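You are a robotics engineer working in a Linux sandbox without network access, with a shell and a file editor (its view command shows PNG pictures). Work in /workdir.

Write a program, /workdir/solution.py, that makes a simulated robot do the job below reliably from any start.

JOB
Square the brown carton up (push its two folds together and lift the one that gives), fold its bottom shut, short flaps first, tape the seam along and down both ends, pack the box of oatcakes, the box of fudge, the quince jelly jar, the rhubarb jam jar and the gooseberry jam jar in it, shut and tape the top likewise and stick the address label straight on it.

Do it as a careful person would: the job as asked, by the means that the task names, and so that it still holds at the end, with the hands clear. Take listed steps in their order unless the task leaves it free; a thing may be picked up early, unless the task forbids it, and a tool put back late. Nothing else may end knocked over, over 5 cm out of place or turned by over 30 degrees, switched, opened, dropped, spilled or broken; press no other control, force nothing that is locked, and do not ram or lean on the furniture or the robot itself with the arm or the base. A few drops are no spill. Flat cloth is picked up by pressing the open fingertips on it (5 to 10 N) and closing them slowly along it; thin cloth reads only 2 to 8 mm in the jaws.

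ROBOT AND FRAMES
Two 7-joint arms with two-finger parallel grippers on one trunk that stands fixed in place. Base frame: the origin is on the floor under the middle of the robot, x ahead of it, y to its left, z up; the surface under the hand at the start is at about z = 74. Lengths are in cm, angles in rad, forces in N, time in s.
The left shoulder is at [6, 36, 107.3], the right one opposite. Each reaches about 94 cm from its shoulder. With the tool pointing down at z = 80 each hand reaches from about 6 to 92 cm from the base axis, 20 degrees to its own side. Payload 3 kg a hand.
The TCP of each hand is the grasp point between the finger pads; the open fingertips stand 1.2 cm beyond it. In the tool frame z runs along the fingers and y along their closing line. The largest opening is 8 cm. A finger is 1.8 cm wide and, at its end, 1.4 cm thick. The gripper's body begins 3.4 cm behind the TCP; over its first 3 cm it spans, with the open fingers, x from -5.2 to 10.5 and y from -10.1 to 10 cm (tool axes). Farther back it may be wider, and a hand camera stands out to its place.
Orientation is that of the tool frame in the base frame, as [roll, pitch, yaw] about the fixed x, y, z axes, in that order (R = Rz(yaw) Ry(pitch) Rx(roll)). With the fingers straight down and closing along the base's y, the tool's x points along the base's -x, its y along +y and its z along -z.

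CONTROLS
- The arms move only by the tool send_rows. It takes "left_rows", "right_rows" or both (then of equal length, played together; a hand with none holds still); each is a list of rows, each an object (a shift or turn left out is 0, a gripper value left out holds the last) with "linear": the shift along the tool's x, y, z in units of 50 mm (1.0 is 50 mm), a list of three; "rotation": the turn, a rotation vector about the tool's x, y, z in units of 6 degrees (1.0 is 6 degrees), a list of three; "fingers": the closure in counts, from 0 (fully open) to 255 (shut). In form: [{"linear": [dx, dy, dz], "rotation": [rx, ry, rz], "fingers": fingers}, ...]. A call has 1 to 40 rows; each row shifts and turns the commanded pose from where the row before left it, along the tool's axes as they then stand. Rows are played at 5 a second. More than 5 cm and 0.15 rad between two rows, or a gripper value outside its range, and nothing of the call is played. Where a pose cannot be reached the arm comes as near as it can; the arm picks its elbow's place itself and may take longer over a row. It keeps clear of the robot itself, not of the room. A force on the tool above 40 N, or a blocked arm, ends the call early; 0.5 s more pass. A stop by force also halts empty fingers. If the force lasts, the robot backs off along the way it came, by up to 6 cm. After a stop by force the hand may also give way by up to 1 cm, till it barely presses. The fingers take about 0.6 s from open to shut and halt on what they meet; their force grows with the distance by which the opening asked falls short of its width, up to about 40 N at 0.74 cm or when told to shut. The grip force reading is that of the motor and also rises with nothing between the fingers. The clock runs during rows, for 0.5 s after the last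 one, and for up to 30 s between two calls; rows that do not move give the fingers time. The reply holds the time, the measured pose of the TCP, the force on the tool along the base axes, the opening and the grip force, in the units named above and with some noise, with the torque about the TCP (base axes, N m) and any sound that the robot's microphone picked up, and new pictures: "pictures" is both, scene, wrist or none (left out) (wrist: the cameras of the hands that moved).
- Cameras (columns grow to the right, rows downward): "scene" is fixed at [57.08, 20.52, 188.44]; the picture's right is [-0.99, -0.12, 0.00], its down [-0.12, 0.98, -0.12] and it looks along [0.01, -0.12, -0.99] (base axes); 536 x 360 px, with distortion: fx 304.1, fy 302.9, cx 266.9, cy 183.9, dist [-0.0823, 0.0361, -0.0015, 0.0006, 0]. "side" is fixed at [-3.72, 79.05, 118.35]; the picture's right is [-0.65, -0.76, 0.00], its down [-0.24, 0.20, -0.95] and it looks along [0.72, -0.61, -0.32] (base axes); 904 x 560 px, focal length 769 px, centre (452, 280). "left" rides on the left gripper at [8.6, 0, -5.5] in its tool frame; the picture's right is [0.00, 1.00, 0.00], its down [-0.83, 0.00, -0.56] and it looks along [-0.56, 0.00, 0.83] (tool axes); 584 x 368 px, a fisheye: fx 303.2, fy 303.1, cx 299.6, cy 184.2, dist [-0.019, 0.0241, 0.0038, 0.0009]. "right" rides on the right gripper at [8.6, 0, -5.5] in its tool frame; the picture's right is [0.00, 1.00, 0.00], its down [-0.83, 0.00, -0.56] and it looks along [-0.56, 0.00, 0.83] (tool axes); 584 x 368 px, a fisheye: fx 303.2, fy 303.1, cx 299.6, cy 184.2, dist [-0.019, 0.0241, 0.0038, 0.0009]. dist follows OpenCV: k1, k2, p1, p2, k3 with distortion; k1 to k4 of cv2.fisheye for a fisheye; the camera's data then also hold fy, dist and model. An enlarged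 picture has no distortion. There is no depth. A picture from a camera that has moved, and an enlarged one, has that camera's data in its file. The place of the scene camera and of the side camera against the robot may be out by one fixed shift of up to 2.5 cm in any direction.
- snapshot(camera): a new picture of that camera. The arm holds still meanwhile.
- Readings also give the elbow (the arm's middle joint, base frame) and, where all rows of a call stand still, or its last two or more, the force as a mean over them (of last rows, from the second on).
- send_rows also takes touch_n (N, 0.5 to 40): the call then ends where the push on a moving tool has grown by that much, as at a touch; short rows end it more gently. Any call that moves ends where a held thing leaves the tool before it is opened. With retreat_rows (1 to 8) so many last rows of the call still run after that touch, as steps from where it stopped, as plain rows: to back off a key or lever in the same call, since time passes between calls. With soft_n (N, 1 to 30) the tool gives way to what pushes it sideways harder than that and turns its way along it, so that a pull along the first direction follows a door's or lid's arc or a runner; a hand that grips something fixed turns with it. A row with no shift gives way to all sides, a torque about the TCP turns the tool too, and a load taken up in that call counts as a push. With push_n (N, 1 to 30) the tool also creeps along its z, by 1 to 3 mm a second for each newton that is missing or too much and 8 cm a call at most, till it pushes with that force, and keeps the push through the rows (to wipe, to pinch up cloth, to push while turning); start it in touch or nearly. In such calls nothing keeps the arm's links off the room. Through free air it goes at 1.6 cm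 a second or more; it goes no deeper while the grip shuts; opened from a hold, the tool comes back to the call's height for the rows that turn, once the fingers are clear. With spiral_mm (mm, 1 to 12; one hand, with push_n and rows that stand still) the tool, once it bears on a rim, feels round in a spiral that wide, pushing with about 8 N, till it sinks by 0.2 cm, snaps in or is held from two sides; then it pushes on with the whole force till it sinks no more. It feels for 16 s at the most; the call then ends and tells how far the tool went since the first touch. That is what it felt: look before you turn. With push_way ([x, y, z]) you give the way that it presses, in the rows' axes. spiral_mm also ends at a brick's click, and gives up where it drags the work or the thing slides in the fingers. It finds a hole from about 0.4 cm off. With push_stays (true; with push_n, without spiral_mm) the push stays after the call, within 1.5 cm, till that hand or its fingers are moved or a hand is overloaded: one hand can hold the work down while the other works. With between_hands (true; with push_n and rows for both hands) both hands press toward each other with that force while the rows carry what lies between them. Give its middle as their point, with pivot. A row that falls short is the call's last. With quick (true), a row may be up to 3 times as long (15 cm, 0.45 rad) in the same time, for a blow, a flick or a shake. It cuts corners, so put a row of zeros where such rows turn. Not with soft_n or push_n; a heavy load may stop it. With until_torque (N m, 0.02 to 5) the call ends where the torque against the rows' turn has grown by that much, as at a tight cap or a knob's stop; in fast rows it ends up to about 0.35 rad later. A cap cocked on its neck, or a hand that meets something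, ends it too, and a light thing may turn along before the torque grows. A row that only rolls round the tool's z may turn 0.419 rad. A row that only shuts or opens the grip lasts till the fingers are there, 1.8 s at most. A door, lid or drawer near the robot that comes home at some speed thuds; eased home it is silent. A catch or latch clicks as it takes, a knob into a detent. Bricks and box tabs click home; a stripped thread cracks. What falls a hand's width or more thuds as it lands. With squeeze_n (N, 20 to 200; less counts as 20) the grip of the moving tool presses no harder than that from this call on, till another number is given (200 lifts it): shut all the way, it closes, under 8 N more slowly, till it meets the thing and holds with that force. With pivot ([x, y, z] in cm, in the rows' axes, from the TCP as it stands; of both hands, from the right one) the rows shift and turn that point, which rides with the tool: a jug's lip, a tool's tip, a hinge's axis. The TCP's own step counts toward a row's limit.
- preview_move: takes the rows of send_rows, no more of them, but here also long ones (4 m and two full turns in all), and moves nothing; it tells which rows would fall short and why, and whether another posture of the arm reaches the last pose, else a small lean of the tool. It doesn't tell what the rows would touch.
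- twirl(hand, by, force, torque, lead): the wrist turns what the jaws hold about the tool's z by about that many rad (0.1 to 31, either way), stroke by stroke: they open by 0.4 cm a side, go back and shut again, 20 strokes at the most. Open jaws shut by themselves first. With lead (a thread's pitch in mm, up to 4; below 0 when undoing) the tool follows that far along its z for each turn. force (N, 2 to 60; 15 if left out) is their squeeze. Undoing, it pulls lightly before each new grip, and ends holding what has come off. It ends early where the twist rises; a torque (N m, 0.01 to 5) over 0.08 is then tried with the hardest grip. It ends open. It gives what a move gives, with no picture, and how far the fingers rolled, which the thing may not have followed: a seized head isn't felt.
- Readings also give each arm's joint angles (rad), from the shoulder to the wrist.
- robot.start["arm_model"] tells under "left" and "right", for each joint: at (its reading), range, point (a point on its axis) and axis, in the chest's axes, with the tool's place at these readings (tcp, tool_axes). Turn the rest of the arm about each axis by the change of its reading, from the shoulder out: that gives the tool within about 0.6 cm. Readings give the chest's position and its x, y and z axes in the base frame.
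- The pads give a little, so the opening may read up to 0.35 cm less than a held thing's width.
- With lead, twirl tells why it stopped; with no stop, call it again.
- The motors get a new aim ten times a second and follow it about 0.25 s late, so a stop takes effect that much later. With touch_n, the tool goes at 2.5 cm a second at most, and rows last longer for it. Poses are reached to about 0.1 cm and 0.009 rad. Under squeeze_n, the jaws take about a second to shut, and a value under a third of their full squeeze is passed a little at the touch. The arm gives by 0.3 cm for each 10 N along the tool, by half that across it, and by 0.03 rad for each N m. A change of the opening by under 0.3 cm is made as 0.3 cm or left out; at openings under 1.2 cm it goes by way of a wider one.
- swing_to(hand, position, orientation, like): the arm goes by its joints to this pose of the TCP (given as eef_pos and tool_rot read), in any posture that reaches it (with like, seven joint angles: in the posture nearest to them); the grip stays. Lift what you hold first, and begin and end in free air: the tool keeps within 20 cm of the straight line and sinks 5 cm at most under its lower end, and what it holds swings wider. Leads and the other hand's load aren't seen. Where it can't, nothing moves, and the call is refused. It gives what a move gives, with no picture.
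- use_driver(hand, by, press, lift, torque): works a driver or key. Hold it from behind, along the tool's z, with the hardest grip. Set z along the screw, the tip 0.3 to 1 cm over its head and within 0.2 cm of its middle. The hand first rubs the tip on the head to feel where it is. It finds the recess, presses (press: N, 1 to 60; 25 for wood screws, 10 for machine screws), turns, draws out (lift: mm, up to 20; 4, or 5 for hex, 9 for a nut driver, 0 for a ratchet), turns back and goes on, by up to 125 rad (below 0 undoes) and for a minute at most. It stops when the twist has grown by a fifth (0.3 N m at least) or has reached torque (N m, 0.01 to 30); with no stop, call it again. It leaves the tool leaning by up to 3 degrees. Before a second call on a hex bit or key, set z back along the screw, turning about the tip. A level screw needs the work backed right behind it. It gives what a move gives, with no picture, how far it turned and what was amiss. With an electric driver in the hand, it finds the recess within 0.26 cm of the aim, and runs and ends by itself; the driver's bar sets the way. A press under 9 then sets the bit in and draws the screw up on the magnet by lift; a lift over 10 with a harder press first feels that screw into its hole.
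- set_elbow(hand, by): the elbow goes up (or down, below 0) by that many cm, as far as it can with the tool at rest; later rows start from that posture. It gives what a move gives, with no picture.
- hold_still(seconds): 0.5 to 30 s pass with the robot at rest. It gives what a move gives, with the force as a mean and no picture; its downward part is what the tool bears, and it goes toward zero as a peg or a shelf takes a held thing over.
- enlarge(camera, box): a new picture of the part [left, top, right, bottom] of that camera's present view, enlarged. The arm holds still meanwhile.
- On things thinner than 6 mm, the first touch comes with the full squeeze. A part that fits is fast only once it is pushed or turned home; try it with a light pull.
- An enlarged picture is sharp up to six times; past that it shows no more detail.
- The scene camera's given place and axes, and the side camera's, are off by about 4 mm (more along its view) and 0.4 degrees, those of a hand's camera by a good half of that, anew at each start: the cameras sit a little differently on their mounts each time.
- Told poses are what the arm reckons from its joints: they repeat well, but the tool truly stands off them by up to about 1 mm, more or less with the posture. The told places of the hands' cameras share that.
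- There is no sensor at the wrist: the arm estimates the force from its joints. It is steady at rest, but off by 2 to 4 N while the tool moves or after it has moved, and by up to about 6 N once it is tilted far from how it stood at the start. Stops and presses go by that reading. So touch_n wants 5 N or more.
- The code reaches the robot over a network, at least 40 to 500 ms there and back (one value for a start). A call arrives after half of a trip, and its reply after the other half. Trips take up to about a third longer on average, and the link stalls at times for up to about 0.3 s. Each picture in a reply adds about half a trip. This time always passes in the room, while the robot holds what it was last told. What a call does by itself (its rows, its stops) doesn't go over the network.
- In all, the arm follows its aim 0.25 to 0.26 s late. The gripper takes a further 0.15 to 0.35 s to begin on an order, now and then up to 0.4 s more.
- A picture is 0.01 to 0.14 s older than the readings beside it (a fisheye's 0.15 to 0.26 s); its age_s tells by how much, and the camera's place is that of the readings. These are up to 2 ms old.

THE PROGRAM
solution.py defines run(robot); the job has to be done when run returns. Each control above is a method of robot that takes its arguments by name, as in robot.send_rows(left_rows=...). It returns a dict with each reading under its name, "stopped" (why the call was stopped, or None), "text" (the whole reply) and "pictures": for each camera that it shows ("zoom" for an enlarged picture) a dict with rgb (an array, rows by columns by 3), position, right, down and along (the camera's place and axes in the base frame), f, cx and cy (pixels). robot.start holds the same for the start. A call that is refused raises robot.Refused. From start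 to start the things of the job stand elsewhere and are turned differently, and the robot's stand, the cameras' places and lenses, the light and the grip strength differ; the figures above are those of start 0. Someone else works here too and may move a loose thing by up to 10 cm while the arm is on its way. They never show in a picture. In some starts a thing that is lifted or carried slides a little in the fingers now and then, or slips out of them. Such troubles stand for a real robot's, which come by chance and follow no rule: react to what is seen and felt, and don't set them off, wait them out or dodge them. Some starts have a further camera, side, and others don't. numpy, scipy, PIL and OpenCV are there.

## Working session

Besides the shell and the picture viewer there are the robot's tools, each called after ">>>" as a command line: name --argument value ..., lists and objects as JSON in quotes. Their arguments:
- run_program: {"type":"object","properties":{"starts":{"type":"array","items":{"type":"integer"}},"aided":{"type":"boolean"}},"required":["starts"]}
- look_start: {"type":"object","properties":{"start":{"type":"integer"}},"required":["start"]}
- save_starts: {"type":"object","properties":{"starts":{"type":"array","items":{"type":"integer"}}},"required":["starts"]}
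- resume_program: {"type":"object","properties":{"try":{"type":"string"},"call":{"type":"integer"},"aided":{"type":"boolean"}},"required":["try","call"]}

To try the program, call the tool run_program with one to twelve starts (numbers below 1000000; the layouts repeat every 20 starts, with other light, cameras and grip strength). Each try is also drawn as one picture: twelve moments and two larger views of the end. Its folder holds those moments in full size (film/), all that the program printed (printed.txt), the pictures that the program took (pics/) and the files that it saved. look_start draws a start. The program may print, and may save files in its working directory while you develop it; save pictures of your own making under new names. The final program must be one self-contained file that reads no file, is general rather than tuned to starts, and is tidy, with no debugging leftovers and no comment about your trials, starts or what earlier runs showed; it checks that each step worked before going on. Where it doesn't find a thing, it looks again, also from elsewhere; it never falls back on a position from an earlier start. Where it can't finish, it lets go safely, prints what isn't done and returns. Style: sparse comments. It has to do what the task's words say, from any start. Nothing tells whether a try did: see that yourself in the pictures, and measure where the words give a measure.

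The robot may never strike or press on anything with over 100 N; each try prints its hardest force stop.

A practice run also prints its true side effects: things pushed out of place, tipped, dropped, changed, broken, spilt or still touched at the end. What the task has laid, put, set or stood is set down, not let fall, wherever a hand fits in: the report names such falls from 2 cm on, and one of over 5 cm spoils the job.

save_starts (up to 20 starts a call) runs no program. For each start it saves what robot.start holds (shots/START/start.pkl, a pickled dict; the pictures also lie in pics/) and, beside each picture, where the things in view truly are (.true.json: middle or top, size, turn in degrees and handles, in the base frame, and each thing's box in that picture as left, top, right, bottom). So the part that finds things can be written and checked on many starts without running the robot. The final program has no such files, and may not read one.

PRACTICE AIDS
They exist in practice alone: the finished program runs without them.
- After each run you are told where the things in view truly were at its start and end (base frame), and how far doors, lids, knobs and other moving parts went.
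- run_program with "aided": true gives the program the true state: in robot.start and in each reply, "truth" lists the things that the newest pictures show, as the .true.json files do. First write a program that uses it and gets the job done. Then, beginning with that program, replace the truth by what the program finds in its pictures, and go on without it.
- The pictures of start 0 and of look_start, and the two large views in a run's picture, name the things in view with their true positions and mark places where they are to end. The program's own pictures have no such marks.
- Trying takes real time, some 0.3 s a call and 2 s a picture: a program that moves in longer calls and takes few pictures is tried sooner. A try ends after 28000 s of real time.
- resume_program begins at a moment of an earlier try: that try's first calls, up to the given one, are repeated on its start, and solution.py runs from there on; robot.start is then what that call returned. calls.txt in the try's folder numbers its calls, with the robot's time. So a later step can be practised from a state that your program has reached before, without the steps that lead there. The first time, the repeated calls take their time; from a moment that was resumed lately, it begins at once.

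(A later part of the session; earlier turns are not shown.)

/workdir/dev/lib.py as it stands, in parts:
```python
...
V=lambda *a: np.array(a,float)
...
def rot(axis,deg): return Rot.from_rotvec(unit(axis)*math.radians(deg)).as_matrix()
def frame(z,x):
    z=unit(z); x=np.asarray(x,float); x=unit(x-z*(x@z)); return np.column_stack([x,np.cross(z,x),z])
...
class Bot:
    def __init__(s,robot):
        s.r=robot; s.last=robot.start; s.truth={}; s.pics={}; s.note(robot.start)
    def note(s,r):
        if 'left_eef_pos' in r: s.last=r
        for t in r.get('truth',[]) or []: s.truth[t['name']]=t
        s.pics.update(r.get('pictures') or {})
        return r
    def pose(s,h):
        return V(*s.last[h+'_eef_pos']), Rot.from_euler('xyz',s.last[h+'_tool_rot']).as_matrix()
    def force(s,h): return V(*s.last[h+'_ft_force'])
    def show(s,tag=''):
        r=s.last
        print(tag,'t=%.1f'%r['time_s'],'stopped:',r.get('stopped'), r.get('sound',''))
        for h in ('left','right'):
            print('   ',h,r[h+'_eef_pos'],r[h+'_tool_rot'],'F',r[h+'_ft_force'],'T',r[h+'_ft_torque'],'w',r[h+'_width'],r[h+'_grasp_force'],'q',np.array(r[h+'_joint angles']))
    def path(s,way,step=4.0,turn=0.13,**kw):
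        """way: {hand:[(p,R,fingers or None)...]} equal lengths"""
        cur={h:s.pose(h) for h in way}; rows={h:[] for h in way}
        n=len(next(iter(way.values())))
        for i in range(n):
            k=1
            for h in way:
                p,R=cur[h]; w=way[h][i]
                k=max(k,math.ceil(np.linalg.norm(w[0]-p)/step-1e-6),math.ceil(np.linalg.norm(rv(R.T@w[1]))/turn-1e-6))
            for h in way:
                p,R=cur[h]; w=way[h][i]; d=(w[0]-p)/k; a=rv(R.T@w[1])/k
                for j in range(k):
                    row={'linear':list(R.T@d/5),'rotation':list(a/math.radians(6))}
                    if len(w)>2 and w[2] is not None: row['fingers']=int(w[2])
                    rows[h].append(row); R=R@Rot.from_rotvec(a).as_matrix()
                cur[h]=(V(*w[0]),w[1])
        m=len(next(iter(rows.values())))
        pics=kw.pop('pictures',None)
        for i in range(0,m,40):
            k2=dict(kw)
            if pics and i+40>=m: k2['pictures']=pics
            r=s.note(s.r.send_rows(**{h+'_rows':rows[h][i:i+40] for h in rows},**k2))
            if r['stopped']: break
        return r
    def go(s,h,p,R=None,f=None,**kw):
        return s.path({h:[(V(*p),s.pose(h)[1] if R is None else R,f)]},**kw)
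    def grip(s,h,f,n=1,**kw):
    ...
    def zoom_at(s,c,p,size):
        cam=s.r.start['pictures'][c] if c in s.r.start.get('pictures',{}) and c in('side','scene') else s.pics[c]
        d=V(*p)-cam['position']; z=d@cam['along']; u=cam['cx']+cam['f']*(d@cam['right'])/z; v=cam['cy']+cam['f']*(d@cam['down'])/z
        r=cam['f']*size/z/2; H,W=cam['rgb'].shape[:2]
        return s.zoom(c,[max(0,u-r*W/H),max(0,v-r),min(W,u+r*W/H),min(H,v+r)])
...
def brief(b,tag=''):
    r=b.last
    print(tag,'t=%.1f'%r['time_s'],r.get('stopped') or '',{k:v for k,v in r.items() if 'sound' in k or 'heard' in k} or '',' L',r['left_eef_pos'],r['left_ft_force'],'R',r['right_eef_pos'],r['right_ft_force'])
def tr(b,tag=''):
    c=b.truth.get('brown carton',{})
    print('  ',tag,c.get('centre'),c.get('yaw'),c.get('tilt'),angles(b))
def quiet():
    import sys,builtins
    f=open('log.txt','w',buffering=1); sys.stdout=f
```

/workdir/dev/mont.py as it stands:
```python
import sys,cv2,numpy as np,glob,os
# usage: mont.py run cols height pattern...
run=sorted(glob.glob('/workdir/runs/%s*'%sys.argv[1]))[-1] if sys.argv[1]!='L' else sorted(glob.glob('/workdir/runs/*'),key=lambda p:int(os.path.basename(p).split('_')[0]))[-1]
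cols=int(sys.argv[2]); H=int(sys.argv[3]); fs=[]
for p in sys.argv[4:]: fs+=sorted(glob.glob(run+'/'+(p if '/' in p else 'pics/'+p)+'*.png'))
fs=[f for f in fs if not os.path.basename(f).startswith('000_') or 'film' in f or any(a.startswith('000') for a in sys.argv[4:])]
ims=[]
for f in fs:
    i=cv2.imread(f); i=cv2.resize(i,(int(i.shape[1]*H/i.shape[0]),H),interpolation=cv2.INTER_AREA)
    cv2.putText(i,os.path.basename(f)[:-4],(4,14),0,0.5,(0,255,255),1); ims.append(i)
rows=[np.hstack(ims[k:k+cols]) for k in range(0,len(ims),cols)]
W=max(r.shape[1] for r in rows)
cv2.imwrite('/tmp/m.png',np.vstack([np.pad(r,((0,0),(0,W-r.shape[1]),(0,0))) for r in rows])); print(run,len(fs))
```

```bash
cd /workdir; cat $(ls -d runs/* | tail -1)/log.txt | grep -v -e elbow -e chest -e joint; python3 dev/mont.py L 3 330 '*zoom'
```

```text
 t=4.5 stopped in row 17 (left hand): the force on the tool passed its limit at 40 N (the readings are from after the stop); the commanded pose is now the measured one   L [57.65, 21.1, 75.61] [0.5, -1.6, 0.5] R [58.95, -17.97, 75.57] [0.1, 2.2, 0.2]
table t=6.0 stopped in row 1 (left hand): the force on the tool changed by as much as was asked; the commanded pose now lies on the row's line, as far along as the tool got   L [57.66, 21.05, 75.62] [-0.6, -1.6, 3.0] R [58.92, -18.0, 75.57] [-0.9, 1.6, 0.6]
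time_s: 6.0
left_eef_pos: [57.66, 21.05, 75.62]
left_tool_rot: [-3.14, -0.005, 1.607]
left_ft_force: [-0.6, -1.6, 3.0]
left_ft_torque: [0.58, -0.08, 0.13]
left_width: 4.9
left_grasp_force: 0.0
right_eef_pos: [58.92, -18.0, 75.57]
right_tool_rot: [3.138, -0.002, -1.534]
right_ft_force: [-0.9, 1.6, 0.6]
right_ft_torque: [-0.07, -0.16, 0.04]
right_width: 4.9
right_grasp_force: 0.1
stops so far: 1, the hardest at 40 N
stopped in row 1 (left hand): the force on the tool changed by as much as was asked; the commanded pose now lies on the row's line, as far along as the tool got
 t=10.3    L [57.77, 19.37, 75.65] [-2.3, -0.2, 8.3] R [59.02, -17.99, 75.38] [0.1, 1.7, 0.7]
touch t=14.0 stopped in row 13 (right hand): the force on the tool changed by as much as was asked; the commanded pose now lies on the row's line, as far along as the tool got   L [57.79, 19.63, 75.61] [-0.5, -0.7, -1.0] R [58.99, -16.1, 75.32] [0.5, 0.4, -0.3]
time_s: 14.0
left_eef_pos: [57.79, 19.63, 75.61]
left_tool_rot: [3.136, -0.033, 1.611]
left_ft_force: [-0.5, -0.7, -1.0]
left_ft_torque: [0.28, -0.11, 0.02]
left_width: 4.9
left_grasp_force: 0.1
left_
16
5 t=16.3    L [57.77, 19.71, 75.61] [-0.6, 0.5, -1.0] R [58.89, -16.04, 75.79] [-0.9, 0.0, -0.9]
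    [58.1, 8.8, 74.3] -88.0 0 {'back b': 0.0, 'back t': 0.0, 'back wall': 178.0, 'front b': 0.0, 'front t': 0.0, 'left b': 0.0, 'left t': 0.0, 'left wall': 2.0, 'right b': -0.0}
10 t=17.9    L [57.78, 19.73, 75.6] [-0.7, 1.6, -0.3] R [58.95, -15.97, 76.76] [0.1, -1.0, 0.4]
    [58.1, 8.8, 74.5] -88.0 2 {'back b': 0.0, 'back t': 0.0, 'back wall': 178.0, 'front b': 0.0, 'front t': 0.0, 'left b': 0.0, 'left t': 0.0, 'left wall': 2.0, 'right b': -0.0}
15 t=20.4    L [57.81, 19.84, 75.61] [-0.3, 3.9, -0.9] R [59.0, -15.78, 77.7] [0.5, -4.2, 0.5]
    [58.1, 9.0, 74.8] -88.0 4 {'back b': 0.0, 'back t': 0.0, 'back wall': 178.0, 'front b': 0.0, 'front t': 0.0, 'left b': 0.0, 'left t': 0.0, 'left wall': 2.0, 'right b': -0.0}
20 t=22.0    L [57.78, 20.01, 75.6] [-0.6, 8.0, 0.1] R [58.93, -15.48, 78.64] [-0.9, -8.7, 1.5]
    [58.1, 9.2, 75.1] -88.0 5 {'back b': 0.0, 'back t': 0.0, 'back wall': 178.0, 'front b': 0.0, 'front t': 0.0, 'left b': 0.0, 'left t': 0.0, 'left wall': 2.0, 'right b': -0.0}
30 t=24.1    L [57.82, 20.49, 75.59] [-0.6, 17.8, 1.4] R [58.97, -14.79, 80.44] [1.8, -20.0, 3.3]
    [58.1, 9.7, 75.6] -88.0 8 {'back b': 0.0, 'back t': 0.0, 'back wall': 178.0, 'front b': 0.0, 'front t': 0.0, 'left b': 0.0, 'left t': 0.0, 'left wall': 2.0, 'right b': -0.0}
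40 t=27.2 stopped in row 6 (right hand): the force on the tool passed its limit at 42 N (the readings are from after the stop); the commanded pose is now the measured one   L [57.86, 21.13, 75.6] [-0.4, -2.0, 0.5] R [59.12, -13.63, 82.41] [0.4, 1.2, 0.6]
    [58.2, 10.0, 74.2] -88.0 0 {'back b': 0.0, 'back t': 0.0, 'back wall': 178.0, 'front b': 0.0, 'front t': 0.1, 'left b': 0.1, 'left t': 0.1, 'left wall': 2.0, 'right b': 0.2}
50 t=29.6    L [57.85, 21.17, 75.6] [-0.2, -2.4, 0.6] R [58.81, -11.18, 84.09] [0.0, 1.2, -0.8]
    [58.2, 10.0, 74.2] -88.0 0 {'back b': 0.0, 'back t': 0.0, 'back wall': 178.0, 'front b': 0.0, 'front t': 0.1, 'left b': 0.1, 'left t': 0.1, 'left wall': 2.0, 'right b': 0.2}
60 t=31.7    L [57.84, 21.17, 75.6] [-0.3, -2.4, 0.6] R [58.62, -9.04, 85.49] [0.0, 2.3, -0.4]
    [58.2, 10.0, 74.2] -88.0 0 {'back b': 0.0, 'back t': 0.0, 'back wall': 178.0, 'front b': 0.0, 'front t': 0.1, 'left b': 0.1, 'left t': 0.1, 'left wall': 2.0, 'right b': 0.2}
    [58.2, 10.0, 74.2] -88.0 0 {'back b': 0.0, 'back t': 0.0, 'back wall': 178.0, 'front b': 0.0, 'front t': 0.1, 'left b': 0.1, 'left t': 0.1, 'left wall': 2.0, 'right b': 0.2}
    [58.2, 10.0, 74.2] -88.0 0 {'back b': 0.0, 'back t': 0.0, 'back wall': 178.0, 'front b': 0.0, 'front t': 0.1, 'left b': 0.1, 'left t': 0.1, 'left wall': 2.0, 'right b': 0.2}
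/workdir/runs/004_start16 5
```

View /tmp/m.png

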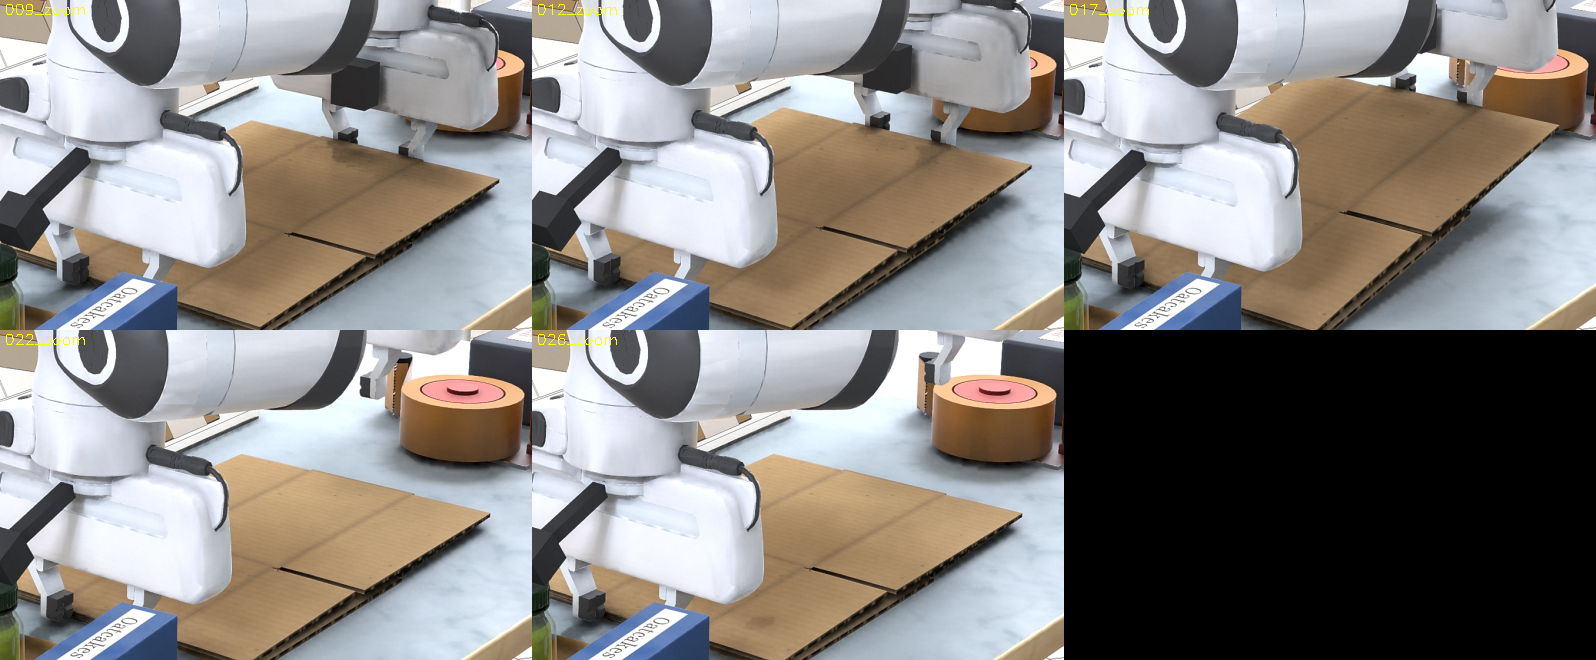

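```bash
cd /workdir; python3 - <<'E'
s=open('dev/lib.py').read()
s=s.replace("s.note(robot.start)\n","s.note(robot.start); s.sync()\n    def sync(s,*hs):\n        if not hasattr(s,'cmd'): s.cmd={}\n        for h in hs or ('left','right'): s.cmd[h]=s.pose(h)\n",1)
s=s.replace("cur={h:s.pose(h) for h in way}; rows","cur={h:s.cmd[h] for h in way}; trail={h:[] for h in way}; rows")
s=s.replace("rows[h].append(row); R=R@Rot.from_rotvec(a).as_matrix()","rows[h].append(row); R=R@Rot.from_rotvec(a).as_matrix(); trail[h].append((p+d*(j+1),R))")
s=s.replace("""            if r['stopped']: break
        return r""","""            if r['stopped'] or 'push_n' in kw or 'soft_n' in kw:
                s.sync(*(way if r['stopped'] is None or 'measured one' not in r['stopped'] else ()))
                if r['stopped']: break
            else:
                for h in way: s.cmd[h]=trail[h][min(i+40,m)-1]
        return r""")
s=s.replace("s.pose(h)[1] if R is None","s.cmd[h][1] if R is None")
s=s.replace("r.get('stopped') or ''","(r.get('stopped') or '')[:75]")
open('dev/lib.py','w').write(s)
E
cat > solution.py <<'E'
import sys,os
sys.path.insert(0,'/workdir/dev')
from lib import *
def run(robot):
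    quiet()
    b=Bot(robot)
    print(robot.preview_move(left_rows=[{'linear':[1,0,0]},{'linear':[-30,0,0]}])['text'])
    first=True
    for tl,zl,tr_,zr in [(0,0.05,0,0.1),(15,0.05,0,0.95),(15,0.05,15,0.75),(15,0.25,15,0.1),(30,0.05,30,0.5)]:
        c=b.truth['brown carton']; C=V(*c['centre']); C[2]=74
        ex=rot(Z,c['yaw'])@X; ey=np.cross(Z,ex)
        P=lambda s,t,z: C+ex*s+ey*t+Z*z
        RL=rot(ey,-tl)@frame(-Z,ex); RR=rot(ey,tr_)@frame(-Z,-ex)
        # lowest point of the finger at height z, front corner at s
        def T(R,s,z,t):
            q=P(s,0,z+1.8*math.sin(math.radians(t))); return q-R@V(0.9,0,1.2)
        if first:
            b.path({'left':[(P(-12,0,25),frame(-Z,-ey),100)],'right':[(P(26,0,25),frame(-Z,-ey),100)]}); first=False
        b.path({'left':[(T(RL,-11,12,tl),RL,100),(T(RL,-11,1,tl),RL,100),(T(RL,-11,zl,tl),RL,100)],'right':[(T(RR,25,12,tr_),RR,100),(T(RR,25,1,tr_),RR,100),(T(RR,25,zr,tr_),RR,100)]},step=2); b.show()
        for d in (0.6,1.0,1.2,1.4,1.6,1.8,2.0):
            b.path({'left':[(T(RL,-11+d,zl,tl),RL)],'right':[(T(RR,25-d,zr,tr_),RR)]},step=0.2); brief(b,d); tr(b)
            if b.last['stopped'] or abs(b.force('right')@ex)>28: break
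        b.zoom_at('side',P(7,0,3),25)
        b.path({'left':[(T(RL,-11,zl,tl),RL)],'right':[(T(RR,25,zr,tr_),RR)]},step=0.4)
        b.path({'left':[(T(RL,-11,12,tl),RL)],'right':[(T(RR,25,12,tr_),RR)]}); b.sync(); tr(b,'after')
E
```

```text
(no output)
```

>>> run_program --starts '[10]' --aided true

```text
start 10: the program ran to its end; ended at 60 s after 57 calls; force stops 0; side effects: none; picture: runs/005_start10/film.png
truly, at the start (base frame, cm): brown carton middle [50.5, -1.3, 74.2], turned -94.0 degrees; box of oatcakes middle [65.4, 41.2, 77.4], turned -73.0 degrees; brown carton inside top [46.3, -1.0, 81.3], turned -94.0 degrees; box of fudge middle [59.1, 31.9, 77.1], turned -73.0 degrees; quince jelly jar middle [46.0, 37.8, 77.5], turned -73.0 degrees; rhubarb jam jar middle [49.7, 29.5, 77.5], turned -73.0 degrees; gooseberry jam jar middle [54.6, 40.5, 77.5], turned -73.0 degrees; address label middle [55.2, -48.4, 81.5], turned -92.0 degrees; preserves tray middle [56.4, 36.4, 74.5], turned -73.0 degrees; brown carton left bottom flap middle [42.7, 2.3, 74.8], turned to 0.0 degrees (shut 90.0, open 0.0); brown carton front bottom flap middle [42.1, -0.7, 74.2], turned to 0.0 degrees (shut 90.0, open 0.0); brown carton back bottom flap middle [41.1, -14.6, 75.1], turned to 0.0 degrees (shut 90.0, open 0.0); brown carton left wall middle [50.7, 1.7, 74.8], turned to 2.0 degrees (shut 90.0, open 0.0); brown carton back wall middle [49.5, -15.2, 75.1], turned to 178.0 degrees (shut 90.0, open 0.0); brown carton right bottom flap middle [41.3, -17.7, 74.4], turned to -0.0 degrees (shut 90.0, open 0.0); brown carton left top flap middle [58.6, 1.1, 74.8], turned to 0.0 degrees (shut 90.0, open 0.0)
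truly, at the end (base frame, cm): brown carton middle [50.6, 0.0, 74.2], turned -94.0 degrees; box of oatcakes middle [65.4, 41.2, 77.4], turned -73.0 degrees; brown carton inside top [46.4, 0.3, 81.3], turned -94.0 degrees; box of fudge middle [59.1, 31.9, 77.1], turned -73.0 degrees; quince jelly jar middle [46.0, 37.8, 77.5], turned -73.0 degrees; rhubarb jam jar middle [49.7, 29.5, 77.5], turned -73.0 degrees; gooseberry jam jar middle [54.6, 40.5, 77.5], turned -73.0 degrees; address label middle [55.2, -48.4, 81.5], turned -92.0 degrees; brown carton left wall middle [50.8, 3.0, 74.8], turned to 2.0 degrees (shut 90.0, open 0.0); brown carton left bottom flap middle [42.9, 3.5, 74.8], turned to 0.0 degrees (shut 90.0, open 0.0); brown carton back wall middle [49.6, -14.0, 75.1], turned to 178.0 degrees (shut 90.0, open 0.0); brown carton left top flap middle [58.8, 2.4, 74.8], turned to 0.0 degrees (shut 90.0, open 0.0); brown carton right bottom flap middle [41.5, -16.4, 74.4], turned to -0.0 degrees (shut 90.0, open 0.0); red tape gun middle [58.0, -35.9, 76.9], turned -2.0 degrees; brown carton back bottom flap middle [41.3, -13.4, 75.1], turned to 0.0 degrees (shut 90.0, open 0.0); brown carton back top flap middle [58.0, -14.6, 75.1], turned to 0.0 degrees (shut 90.0, open 0.0)
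truly, parts that move: brown carton left bottom flap turns from 90 (shut) to 0 (open) degrees: 0 at the start, 0 to 0 on the way, 0 at the end; brown carton front bottom flap turns from 90 (shut) to 0 (open) degrees: 0 at the start, 0 to 0 on the way, 0 at the end; brown carton back bottom flap turns from 90 (shut) to 0 (open) degrees: 0 at the start, 0 to 0 on the way, 0 at the end; brown carton left wall turns from 90 (shut) to 0 (open) degrees: 2 at the start, 2 to 2 on the way, 2 at the end; brown carton back wall turns from 90 (shut) to 0 (open) degrees: 178 at the start, 178 to 178 on the way, 178 at the end; brown carton right bottom flap turns from 90 (shut) to 0 (open) degrees: -0 at the start, -0 to -0 on the way, -0 at the end; brown carton left top flap turns from 90 (shut) to 0 (open) degrees: 0 at the start, 0 to 0 on the way, 0 at the end; brown carton back top flap turns from 90 (shut) to 0 (open) degrees: 0 at the start, 0 to 0 on the way, 0 at the end
```

```bash
cd /workdir; cat $(ls -d runs/* | tail -1)/log.txt | grep -v -e elbow -e chest -e joint | cut -c1-200 | sed "s/'back b.*'left wall'/LW/"; python3 dev/mont.py L 3 330 '*zoom'
```

```text
left hand would fall short: row 2 (row 2: the arm is stretched; short by 111.7 cm and 0.0 rad; no clear posture reaches the last pose from here)
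 t=6.6 stopped: None 
    left [51.42, 10.54, 75.22] [-3.14, 0.0, -1.641] F [-1.0, 0.7, 1.4] T [-0.27, 0.03, 0.06] w 4.9 0.0 q [ 0.59  0.55 -0.07  2.28  0.11  0.31  1.93]
    right [48.85, -26.97, 75.57] [3.122, 0.002, 1.508] F [-0.6, 1.2, 6.3] T [-0.35, -0.58, -0.05] w 4.9 0.1 q [ 0.27  0.42 -0.04  2.56  0.07  0.14  1.79]
0.6 t=7.7    L [51.35, 10.01, 75.24] [-1.3, 3.1, 2.8] R [48.72, -26.53, 75.25] [0.0, 0.4, -0.2]
    [50.5, -1.3, 74.2] -94.0 0 {LW: 2.0, 'right b': -0.0}
1.0 t=8.7    L [51.29, 9.53, 75.25] [-1.1, 2.4, 0.8] R [48.77, -26.15, 75.31] [-1.3, -3.1, -0.9]
    [50.4, -1.3, 74.2] -94.0 0 {LW: 2.0, 'right b': -0.0}
1.2 t=9.5    L [51.34, 9.58, 75.26] [-0.7, 6.6, 0.5] R [48.74, -26.07, 75.28] [0.1, -7.7, -2.0]
    [50.4, -1.2, 74.2] -94.0 0 {LW: 2.0, 'right b': -0.0}
1.4 t=10.2    L [51.41, 9.59, 75.24] [0.1, 11.6, 1.1] R [48.73, -26.07, 75.27] [-0.9, -13.3, -0.3]
    [50.4, -1.2, 74.2] -94.0 0 {LW: 2.0, 'right b': -0.0}
1.6 t=11.0    L [51.41, 9.59, 75.24] [0.5, 16.0, 1.8] R [48.73, -26.06, 75.27] [-1.1, -17.2, 0.1]
    [50.4, -1.2, 74.2] -94.0 0 {LW: 2.0, 'right b': -0.0}
1.8 t=11.7    L [51.41, 9.58, 75.24] [0.8, 20.9, 2.8] R [48.73, -26.06, 75.27] [-1.0, -20.9, 0.6]
    [50.4, -1.2, 74.2] -94.0 0 {LW: 2.0, 'right b': -0.0}
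2.0 t=12.5    L [51.45, 9.58, 75.24] [0.8, 25.2, 3.9] R [48.72, -26.05, 75.27] [-1.5, -27.9, 1.4]
    [50.4, -1.2, 74.2] -94.0 0 {LW: 2.0, 'right b': -0.0}
   after [50.4, -1.3, 74.2] -94.0 0 {LW: 2.0, 'right b': -0.0}
 t=18.0 stopped: None 
    left [51.22, 10.79, 75.44] [-3.14, -0.26, -1.641] F [0.7, 0.2, 0.8] T [-0.04, -0.02, -0.05] w 4.9 0.2 q [ 0.55  0.55 -0.    2.28  0.87  0.3   1.21]
    right [48.67, -27.17, 76.27] [3.141, 0.002, 1.503] F [-0.1, -0.6, -1.6] T [-0.22, -0.11, 0.02] w 4.9 0.1 q [ 0.32  0.4  -0.08  2.56  0.17  0.18  1.72]
0.6 t=19.1    L [51.22, 10.26, 75.44] [0.0, 0.7, 0.3] R [48.67, -26.57, 76.24] [-0.2, -2.0, -1.2]
    [50.4, -1.3, 74.2] -94.0 0 {LW: 2.0, 'right b': -0.0}
1.0 t=20.1    L [51.17, 9.79, 75.45] [-0.7, 0.9, 0.2] R [48.67, -26.23, 76.26] [-1.6, -1.9, -1.6]
    [50.4, -1.3, 74.2] -94.0 0 {LW: 2.0, 'right b': -0.0}
1.2 t=20.9    L [51.18, 9.81, 75.43] [-0.5, 4.5, 0.2] R [48.69, -26.11, 76.25] [-1.6, -5.4, -0.2]
    [50.4, -1.3, 74.2] -94.0 0 {LW: 2.0, 'right b': -0.0}
1.4 t=21.6    L [51.22, 9.78, 75.43] [-0.2, 9.8, 0.9] R [48.7, -26.12, 76.25] [-1.1, -9.4, 0.4]
    [50.4, -1.3, 74.2] -94.0 0 {LW: 2.0, 'right b': -0.0}
1.6 t=22.4    L [51.22, 9.84, 75.43] [0.2, 14.7, 1.2] R [48.74, -26.04, 76.24] [-2.2, -14.0, 0.1]
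    [50.4, -1.2, 74.2] -94.0 0 {LW: 2.0, 'right b': -0.0}
1.8 t=23.1    L [51.24, 9.84, 75.43] [0.4, 17.9, 1.3] R [48.74, -26.02, 76.24] [-3.4, -18.6, 0.5]
    [50.4, -1.2, 74.2] -94.0 0 {LW: 2.0, 'right b': -0.0}
2.0 t=23.9    L [51.27, 9.86, 75.41] [-0.3, 23.6, 2.4] R [48.74, -26.0, 76.25] [-3.6, -22.6, 1.4]
    [50.5, -1.2, 74.2] -94.0 0 {LW: 2.0, 'right b': -0.0}
   after [50.4, -1.3, 74.2] -94.0 0 {LW: 2.0, 'right b': -0.0}
 t=29.3 stopped: None 
    left [51.22, 10.7, 75.51] [-3.14, -0.26, -1.64] F [0.5, 0.1, 1.4] T [0.01, 0.04, -0.07] w 4.9 0.0 q [0.54 0.54 0.   2.28 0.87 0.3  1.21]
    right [48.7, -27.39, 76.32] [3.131, -0.256, 1.505] F [-2.0, -2.0, 5.1] T [-0.11, -0.6, 0.05] w 4.9 0.1 q [0.24 0.4  0.01 2.5  1.04 0.28 0.88]
0.6 t=30.4    L [51.22, 10.18, 75.51] [0.1, 1.2, 0.4] R [48.69, -26.81, 76.18] [-3.1, -2.3, 2.1]
    [50.4, -1.3, 74.2] -94.0 0 {LW: 2.0, 'right b': -0.0}
1.0 t=31.4    L [51.22, 9.76, 75.52] [-0.2, 1.6, -0.2] R [48.7, -26.4, 76.13] [-0.4, -1.6, -0.7]
    [50.4, -1.3, 74.2] -94.0 0 {LW: 2.0, 'right b': -0.0}
1.2 t=32.1    L [51.19, 9.62, 75.51] [0.5, 2.2, 0.8] R [48.72, -26.22, 76.17] [-1.8, -4.1, -1.2]
    [50.4, -1.5, 74.3] -94.0 1 {LW: 2.0, 'right b': -0.0}
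1.4 t=32.9    L [51.18, 9.44, 75.56] [0.0, 3.1, 1.8] R [48.73, -26.09, 76.2] [-2.0, -5.5, -0.2]
    [50.3, -1.6, 74.3] -94.0 1 {LW: 2.0, 'right b': -0.0}
1.6 t=33.6    L [51.19, 9.42, 75.56] [0.1, 7.9, 2.9] R [48.81, -25.97, 76.26] [-2.8, -6.8, 2.2]
    [50.3, -1.6, 74.3] -94.0 1 {LW: 2.0, 'right b': -0.0}
1.8 t=34.4    L [51.2, 9.34, 75.56] [0.3, 9.8, 3.2] R [48.78, -25.84, 76.3] [-1.4, -5.5, 3.9]
    [50.4, -1.7, 74.3] -94.0 1 {LW: 2.0, 'right b': -0.0}
2.0 t=35.2    L [51.19, 9.17, 75.65] [-0.4, 11.3, 3.8] R [48.77, -25.71, 76.31] [-1.5, -6.5, 4.1]
    [50.3, -1.9, 74.3] -94.0 1 {LW: 2.0, 'right b': -0.0}
   after [50.3, -1.9, 74.2] -94.0 0 {LW: 2.0, 'right b': -0.0}
 t=40.1 stopped: None 
    left [51.13, 10.14, 75.68] [3.138, -0.267, -1.64] F [0.4, 1.2, 2.0] T [-0.2, 0.04, -0.05] w 4.9 0.1 q [0.54 0.54 0.01 2.27 0.86 0.31 1.23]
    right [48.75, -27.76, 75.99] [3.112, -0.255, 1.513] F [-1.0, -0.9, 11.3] T [-0.31, -0.85, 0.27] w 4.9 0.0 q [0.23 0.41 0.02 2.5  1.09 0.26 0.82]
0.6 t=41.3    L [51.1, 9.56, 75.73] [0.1, 1.7, 0.1] R [48.7, -27.27, 75.78] [-1.6, 0.4, 5.8]
    [50.3, -1.9, 74.2] -94.0 0 {LW: 2.0, 'right b': -0.0}
1.0 t=42.3    L [51.09, 9.16, 75.74] [0.2, 2.0, 1.0] R [48.65, -26.94, 75.5] [-1.1, -2.8, 0.2]
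    [50.4, -1.8, 74.2] -94.0 0 {LW: 2.0, 'right b': -0.0}
1.2 t=43.0    L [51.09, 9.05, 75.77] [0.3, 3.5, 1.4] R [48.67, -26.84, 75.58] [-2.1, -5.2, 0.8]
    [50.4, -1.7, 74.2] -94.0 0 {LW: 2.0, 'right b': -0.0}
1.4 t=43.8    L [51.09, 8.83, 75.87] [-0.6, 5.3, 3.2] R [48.6, -26.73, 75.6] [-2.1, -6.0, 0.6]
    [50.3, -1.6, 74.2] -94.0 0 {LW: 2.0, 'right b': -0.0}
1.6 t=44.5    L [51.12, 8.72, 75.91] [-0.3, 8.1, 5.0] R [48.62, -26.61, 75.64] [-2.0, -11.0, 0.6]
    [50.4, -1.5, 74.2] -94.0 0 {LW: 2.0, 'right b': -0.0}
1.8 t=45.3    L [51.11, 8.61, 75.95] [0.1, 9.4, 6.5] R [48.68, -26.58, 75.59] [-3.0, -11.2, 0.1]
    [50.4, -1.4, 74.2] -94.0 0 {LW: 2.0, 'right b': -0.0}
2.0 t=46.0    L [51.11, 8.56, 76.01] [0.1, 9.8, 6.9] R [48.72, -26.43, 75.63] [-2.5, -13.8, 0.0]
    [50.4, -1.3, 74.2] -94.0 0 {LW: 2.0, 'right b': -0.0}
   after [50.5, -0.1, 74.2] -94.0 0 {LW: 2.0, 'right b': -0.0}
 t=51.4 stopped: None 
    left [51.32, 12.17, 75.55] [3.141, -0.527, -1.641] F [0.0, 0.3, 1.0] T [-0.11, -0.01, -0.07] w 4.9 0.1 q [ 0.44  0.54 -0.    2.25  1.32  0.51  0.71]
    right [48.72, -26.43, 75.94] [3.14, -0.524, 1.501] F [1.0, -2.1, 1.1] T [-0.01, -0.04, -0.01] w 4.9 0.1 q [ 0.24  0.43 -0.08  2.45  1.37  0.55  0.52]
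0.6 t=52.6    L [51.35, 11.64, 75.55] [0.0, 1.7, -0.2] R [48.76, -25.81, 75.97] [-3.6, -1.7, 1.5]
    [50.5, -0.1, 74.2] -94.0 0 {LW: 2.0, 'right b': -0.0}
1.0 t=53.5    L [51.33, 11.25, 75.54] [0.3, 1.5, 0.1] R [48.79, -25.41, 75.95] [1.2, -0.8, -0.1]
    [50.5, -0.1, 74.2] -94.0 0 {LW: 2.0, 'right b': -0.0}
1.2 t=54.3    L [51.27, 10.99, 75.54] [0.1, 1.5, 0.2] R [48.8, -25.22, 75.94] [-0.4, -2.8, -0.2]
    [50.5, 0.0, 74.2] -94.0 0 {LW: 2.0, 'right b': -0.0}
1.4 t=55.1    L [51.28, 10.94, 75.58] [0.3, 3.5, 1.1] R [48.81, -25.05, 76.01] [-1.4, -3.8, -0.5]
    [50.6, 0.0, 74.2] -94.0 0 {LW: 2.0, 'right b': -0.0}
1.6 t=55.8    L [51.27, 10.79, 75.59] [-0.2, 6.8, 2.1] R [48.83, -25.0, 76.06] [-1.8, -5.2, 0.8]
    [50.6, 0.0, 74.2] -94.0 0 {LW: 2.0, 'right b': -0.0}
1.8 t=56.6    L [51.28, 10.74, 75.62] [0.8, 8.8, 2.9] R [48.81, -24.97, 76.07] [-2.3, -7.8, 2.0]
    [50.6, 0.0, 74.2] -94.0 0 {LW: 2.0, 'right b': -0.0}
2.0 t=57.3    L [51.28, 10.63, 75.68] [0.9, 10.7, 3.6] R [48.85, -24.81, 76.15] [-2.9, -8.9, 2.9]
    [50.6, 0.0, 74.2] -94.0 0 {LW: 2.0, 'right b': -0.0}
   after [50.6, 0.0, 74.2] -94.0 0 {LW: 2.0, 'right b': -0.0}
/workdir/runs/005_start10 5
```

```bash
cd /workdir; cat > dev/log.sh <<'E'
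#!/bin/bash
d=$(ls -d /workdir/runs/* | sort -t/ -k4 -n | tail -1); cat $d/log.txt | cut -c1-${1:-220}
E
chmod +x dev/log.sh
cat > solution.py <<'E'
import sys,os
sys.path.insert(0,'/workdir/dev')
from lib import *
def run(robot):
    quiet()
    b=Bot(robot)
    first=True
    for tl,zl,tr_,zr,F,side in [(0,0.05,0,0.1,10,'r'),(0,0.05,0,0.1,25,'r'),(0,0.05,0,0.1,15,'l'),(7,0.03,-10,0.1,25,'r'),(7,0.03,22,0.2,25,'r'),(7,0.03,0,0.9,20,'r'),(-10,0.03,-10,0.1,20,'r')]:
        c=b.truth['brown carton']; C=V(*c['centre']); C[2]=74
        ex=rot(Z,c['yaw'])@X; ey=np.cross(Z,ex)
        P=lambda s,t,z: C+ex*s+ey*t+Z*z
        RL=rot(ey,-tl)@frame(-Z,ex); RR=rot(ey,tr_)@frame(-Z,-ex)
        def T(R,s,z,t):
            q=P(s,0,z+1.8*max(0,math.sin(math.radians(t)))); return q-R@V(0.9,0,1.2)
        if first:
            b.path({'left':[(P(-12,0,25),frame(-Z,-ey),100)],'right':[(P(26,0,25),frame(-Z,-ey),100)]}); first=False
        b.path({'left':[(T(RL,-11,6,tl),RL,100),(T(RL,-11,1,tl),RL,100),(T(RL,-11,zl,tl),RL,100)],'right':[(T(RR,25,6,tr_),RR,100),(T(RR,25,1,tr_),RR,100),(T(RR,25,zr,tr_),RR,100)]},step=3)
        d=0.95+F/24
        b.path({'left':[(T(RL,-11+d,zl,tl),RL)],'right':[(T(RR,25-d,zr,tr_),RR)]},step=0.3); brief(b,(tl,zl,tr_,zr,F,side))
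        out=[]
        for u in (0.3,0.8,1.5,3):
            if side=='r': b.go('right',T(RR,25-d-u*u/28,zr+u,tr_),step=0.3)
            else: b.go('left',T(RL,-11+d+u*u/40,zl+u,tl),step=0.3)
            out.append((b.truth['brown carton']['tilt'],b.truth['brown carton left wall']['now'],b.force('right').tolist()[1:]))
            if b.last['stopped']: break
        print('   ',out)
        b.path({'left':[(T(RL,-11+d,zl,tl),RL),(T(RL,-11,zl,tl),RL),(T(RL,-11,6,tl),RL)],'right':[(T(RR,25-d,zr,tr_),RR),(T(RR,25,zr,tr_),RR),(T(RR,25,6,tr_),RR)]},step=1.5)
        b.sync(); print('    after',b.truth['brown carton left wall']['now'])
E
```

```text
(no output)
```

>>> run_program --starts '[16]' --aided true

```text
start 16: the program ran to its end; ended at 102 s after 50 calls; force stops 0; side effects: none; picture: runs/006_start16/film.png
truly, at the start (base frame, cm): brown carton middle [58.1, 8.5, 74.2], turned -88.0 degrees; box of oatcakes middle [47.6, 31.4, 77.4], turned 99.0 degrees; brown carton inside top [53.9, 8.3, 81.3], turned -88.0 degrees; box of fudge middle [55.2, 39.7, 77.1], turned 99.0 degrees; quince jelly jar middle [67.3, 32.1, 77.5], turned 99.0 degrees; rhubarb jam jar middle [64.9, 40.8, 77.5], turned 99.0 degrees; gooseberry jam jar middle [58.4, 30.6, 77.5], turned 99.0 degrees; address label middle [55.8, -45.7, 81.5], turned -86.0 degrees; brown carton back bottom flap middle [50.3, -5.8, 75.1], turned to 0.0 degrees (shut 90.0, open 0.0); brown carton right bottom flap middle [50.8, -8.8, 74.4], turned to -0.0 degrees (shut 90.0, open 0.0); brown carton back wall middle [58.6, -5.5, 75.1], turned to 178.0 degrees (shut 90.0, open 0.0); brown carton front bottom flap middle [49.7, 8.1, 74.2], turned to 0.0 degrees (shut 90.0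, open 0.0); brown carton left bottom flap middle [50.0, 11.2, 74.8], turned to 0.0 degrees (shut 90.0, open 0.0); brown carton back top flap middle [67.0, -5.2, 75.1], turned to 0.0 degrees (shut 90.0, open 0.0); brown carton left wall middle [58.0, 11.5, 74.8], turned to 2.0 degrees (shut 90.0, open 0.0); preserves tray middle [57.2, 35.0, 74.5], turned 99.0 degrees
truly, at the end (base frame, cm): brown carton middle [58.0, 8.5, 74.2], turned -88.0 degrees; box of oatcakes middle [47.6, 31.4, 77.4], turned 99.0 degrees; brown carton inside top [53.8, 8.4, 81.3], turned -88.0 degrees; box of fudge middle [55.2, 39.7, 77.1], turned 99.0 degrees; quince jelly jar middle [67.3, 32.1, 77.5], turned 99.0 degrees; rhubarb jam jar middle [64.9, 40.8, 77.5], turned 99.0 degrees; gooseberry jam jar middle [58.4, 30.6, 77.5], turned 99.0 degrees; address label middle [55.8, -45.7, 81.5], turned -86.0 degrees; brown carton left wall middle [57.9, 11.5, 74.8], turned to 2.0 degrees (shut 90.0, open 0.0); brown carton back wall middle [58.5, -5.5, 75.1], turned to 178.0 degrees (shut 90.0, open 0.0); brown carton left top flap middle [65.9, 11.8, 74.8], turned to 0.0 degrees (shut 90.0, open 0.0); brown carton left bottom flap middle [49.9, 11.2, 74.8], turned to -0.0 degrees (shut 90.0, open 0.0); brown carton right bottom flap middle [50.6, -8.8, 74.4], turned to -0.0 degrees (shut 90.0, open 0.0); red tape gun middle [55.4, -31.0, 76.9], turned -1.0 degrees; brown carton back top flap middle [66.9, -5.2, 75.1], turned to -0.0 degrees (shut 90.0, open 0.0); brown carton back bottom flap middle [50.1, -5.8, 75.1], turned to -0.0 degrees (shut 90.0, open 0.0)
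truly, parts that move: brown carton back bottom flap turns from 90 (shut) to 0 (open) degrees: 0 at the start, 0 to 0 on the way, -0 at the end; brown carton right bottom flap turns from 90 (shut) to 0 (open) degrees: -0 at the start, -0 to -0 on the way, -0 at the end; brown carton back wall turns from 90 (shut) to 0 (open) degrees: 178 at the start, 165.3 to 178 on the way, 178 at the end; brown carton front bottom flap turns from 90 (shut) to 0 (open) degrees: 0 at the start, 0 to 0.1 on the way, 0.1 at the end; brown carton left bottom flap turns from 90 (shut) to 0 (open) degrees: 0 at the start, 0 to 0 on the way, -0 at the end; brown carton back top flap turns from 90 (shut) to 0 (open) degrees: 0 at the start, 0 to 0 on the way, -0 at the end; brown carton left wall turns from 90 (shut) to 0 (open) degrees: 2 at the start, 2 to 14.7 on the way, 2 at the end; brown carton left top flap turns from 90 (shut) to 0 (open) degrees: 0 at the start, 0 to 0 on the way, 0 at the end
```

```bash
cd /workdir; dev/log.sh
```

```text
(0, 0.05, 0, 0.1, 10, 'r') t=8.4    L [57.71, 19.4, 75.24] [-0.3, 5.2, 0.9] R [58.98, -16.31, 75.32] [0.4, -5.2, 1.1]
    [(0, 2.0, [-4.2, 0.1]), (1, 2.0, [-5.5, -0.5]), (2, 2.0, [-5.2, -1.2]), (5, 2.0, [-8.8, -0.4])]
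    after 2.0
(0, 0.05, 0, 0.1, 25, 'r') t=22.0    L [57.82, 19.34, 75.23] [0.3, 18.3, 3.7] R [59.03, -16.38, 75.32] [0.4, -19.0, 3.0]
    [(0, 2.0, [-19.7, 0.4]), (1, 2.0, [-19.1, 0.0]), (2, 2.0, [-19.3, -0.8]), (5, 2.0, [-20.5, 1.7])]
    after 2.0
(0, 0.05, 0, 0.1, 15, 'l') t=35.5    L [57.84, 19.36, 75.29] [-1.1, 10.2, 1.6] R [59.15, -16.35, 75.33] [0.2, -9.4, 0.9]
    [(0, 2.0, [-10.0, -0.8]), (1, 2.0, [-10.0, -0.8]), (3, 2.0, [-10.0, -1.1]), (5, 2.0, [-11.2, -0.5])]
    after 2.0
(7, 0.03, -10, 0.1, 25, 'r') t=49.6    L [57.81, 19.49, 75.31] [-0.2, 20.3, 0.0] R [58.95, -16.29, 75.4] [0.9, -18.8, 3.9]
    [(0, 2.0, [-19.5, -0.3]), (1, 2.0, [-20.2, 0.9]), (2, 2.0, [-19.8, 1.1]), (0, 14.4, [-18.7, 3.6])]
    after 2.0
(7, 0.03, 22, 0.2, 25, 'r') t=64.2    L [57.8, 19.42, 75.32] [-0.5, 17.3, 0.9] R [59.17, -16.76, 75.66] [3.4, -19.0, 2.0]
    [(0, 2.9, [-19.9, 1.5]), (0, 5.0, [-18.3, 1.0]), (0, 8.3, [-17.4, 1.9]), (0, 14.7, [-18.2, 1.8])]
    after 2.0
(7, 0.03, 0, 0.9, 20, 'r') t=78.2    L [57.71, 19.44, 75.32] [-0.9, 14.6, -0.2] R [58.98, -16.37, 76.16] [0.7, -14.0, 1.4]
    [(0, 2.0, [-14.7, 0.7]), (1, 2.0, [-15.3, -0.5]), (0, 7.8, [-15.4, 0.0]), (0, 14.2, [-13.2, 1.9])]
    after 2.0
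(-10, 0.03, -10, 0.1, 20, 'r') t=92.4    L [57.85, 19.2, 75.45] [-1.3, 17.2, 3.9] R [58.97, -16.32, 75.41] [1.7, -14.2, 2.8]
    [(0, 2.0, [-15.8, -0.2]), (1, 2.0, [-13.9, 0.0]), (2, 2.1, [-15.7, 0.8]), (5, 2.1, [-17.4, 1.2])]
    after 2.0
```

```bash
cd /workdir
cat > solution.py <<'E'
import sys,os
sys.path.insert(0,'/workdir/dev')
from lib import *
def run(robot):
    quiet()
    b=Bot(robot)
    c=b.truth['brown carton']; C=V(*c['centre']); C[2]=74
    ex=rot(Z,c['yaw'])@X; ey=np.cross(Z,ex)
    P=lambda s,t,z: C+ex*s+ey*t+Z*z
    RL=lambda t: rot(ey,-t)@frame(-Z,-ex)
    RR=lambda t: rot(ey,t)@frame(-Z,-ex)
    L=lambda s,z,t:(P(s,0,z)-RL(t)@V(-0.9,0,1.2),RL(t),100)
    R=lambda s,z,t:(P(s,0,z)-RR(t)@V(0.9,0,1.2),RR(t),100)
    b.path({'right':[(P(26,0,25),frame(-Z,-ey),100)]})
    b.path({'left':[L(-14,12,7),L(-14,1,7),L(-14,.25,7)],'right':[R(24.3,12,0),R(24.3,1,0),R(24.3,.4,0)]},step=3)
    b.go('right',*R(21,0.4,0),step=0.6); C=C-3*ex; brief(b); tr(b)
    b.path({'left':[L(-11,.25,7),L(-9.3,.25,7)],'right':[R(25,.87,7),R(23.3,.87,7)]},step=0.4); brief(b)
    def arc(th,pre): t=math.radians(th); return R(10+14*math.cos(t)-pre+0.35*math.sin(t),0.38+14*math.sin(t)-np.interp(th,[15,45],[0,1.5]),np.interp(th,[10,30],[7,0]))
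    for th,pre in ((8,0.7),(15,0.5),(25,0.2),(40,0),(55,0),(70,0),(85,0)):
        b.path({'left':[L(-10+pre,np.interp(th,[15,60],[.25,.7]),np.interp(th,[15,60],[7,22]))],'right':[arc(th,pre)]},step=0.6); brief(b,th); print('    ',b.truth['brown carton']['tilt'],b.truth['brown carton left wall']['now'])
    b.zoom_at('side',P(3,0,6),35)
    for th in (75,60,45,30,20):
        b.go('right',*arc(th,0),step=1); print(th,b.truth['brown carton']['tilt'],b.truth['brown carton left wall']['now'])
    b.note(robot.hold_still(seconds=3)); tr(b)
    b.zoom_at('side',P(3,0,6),35)
E
```

```text
(no output)
```

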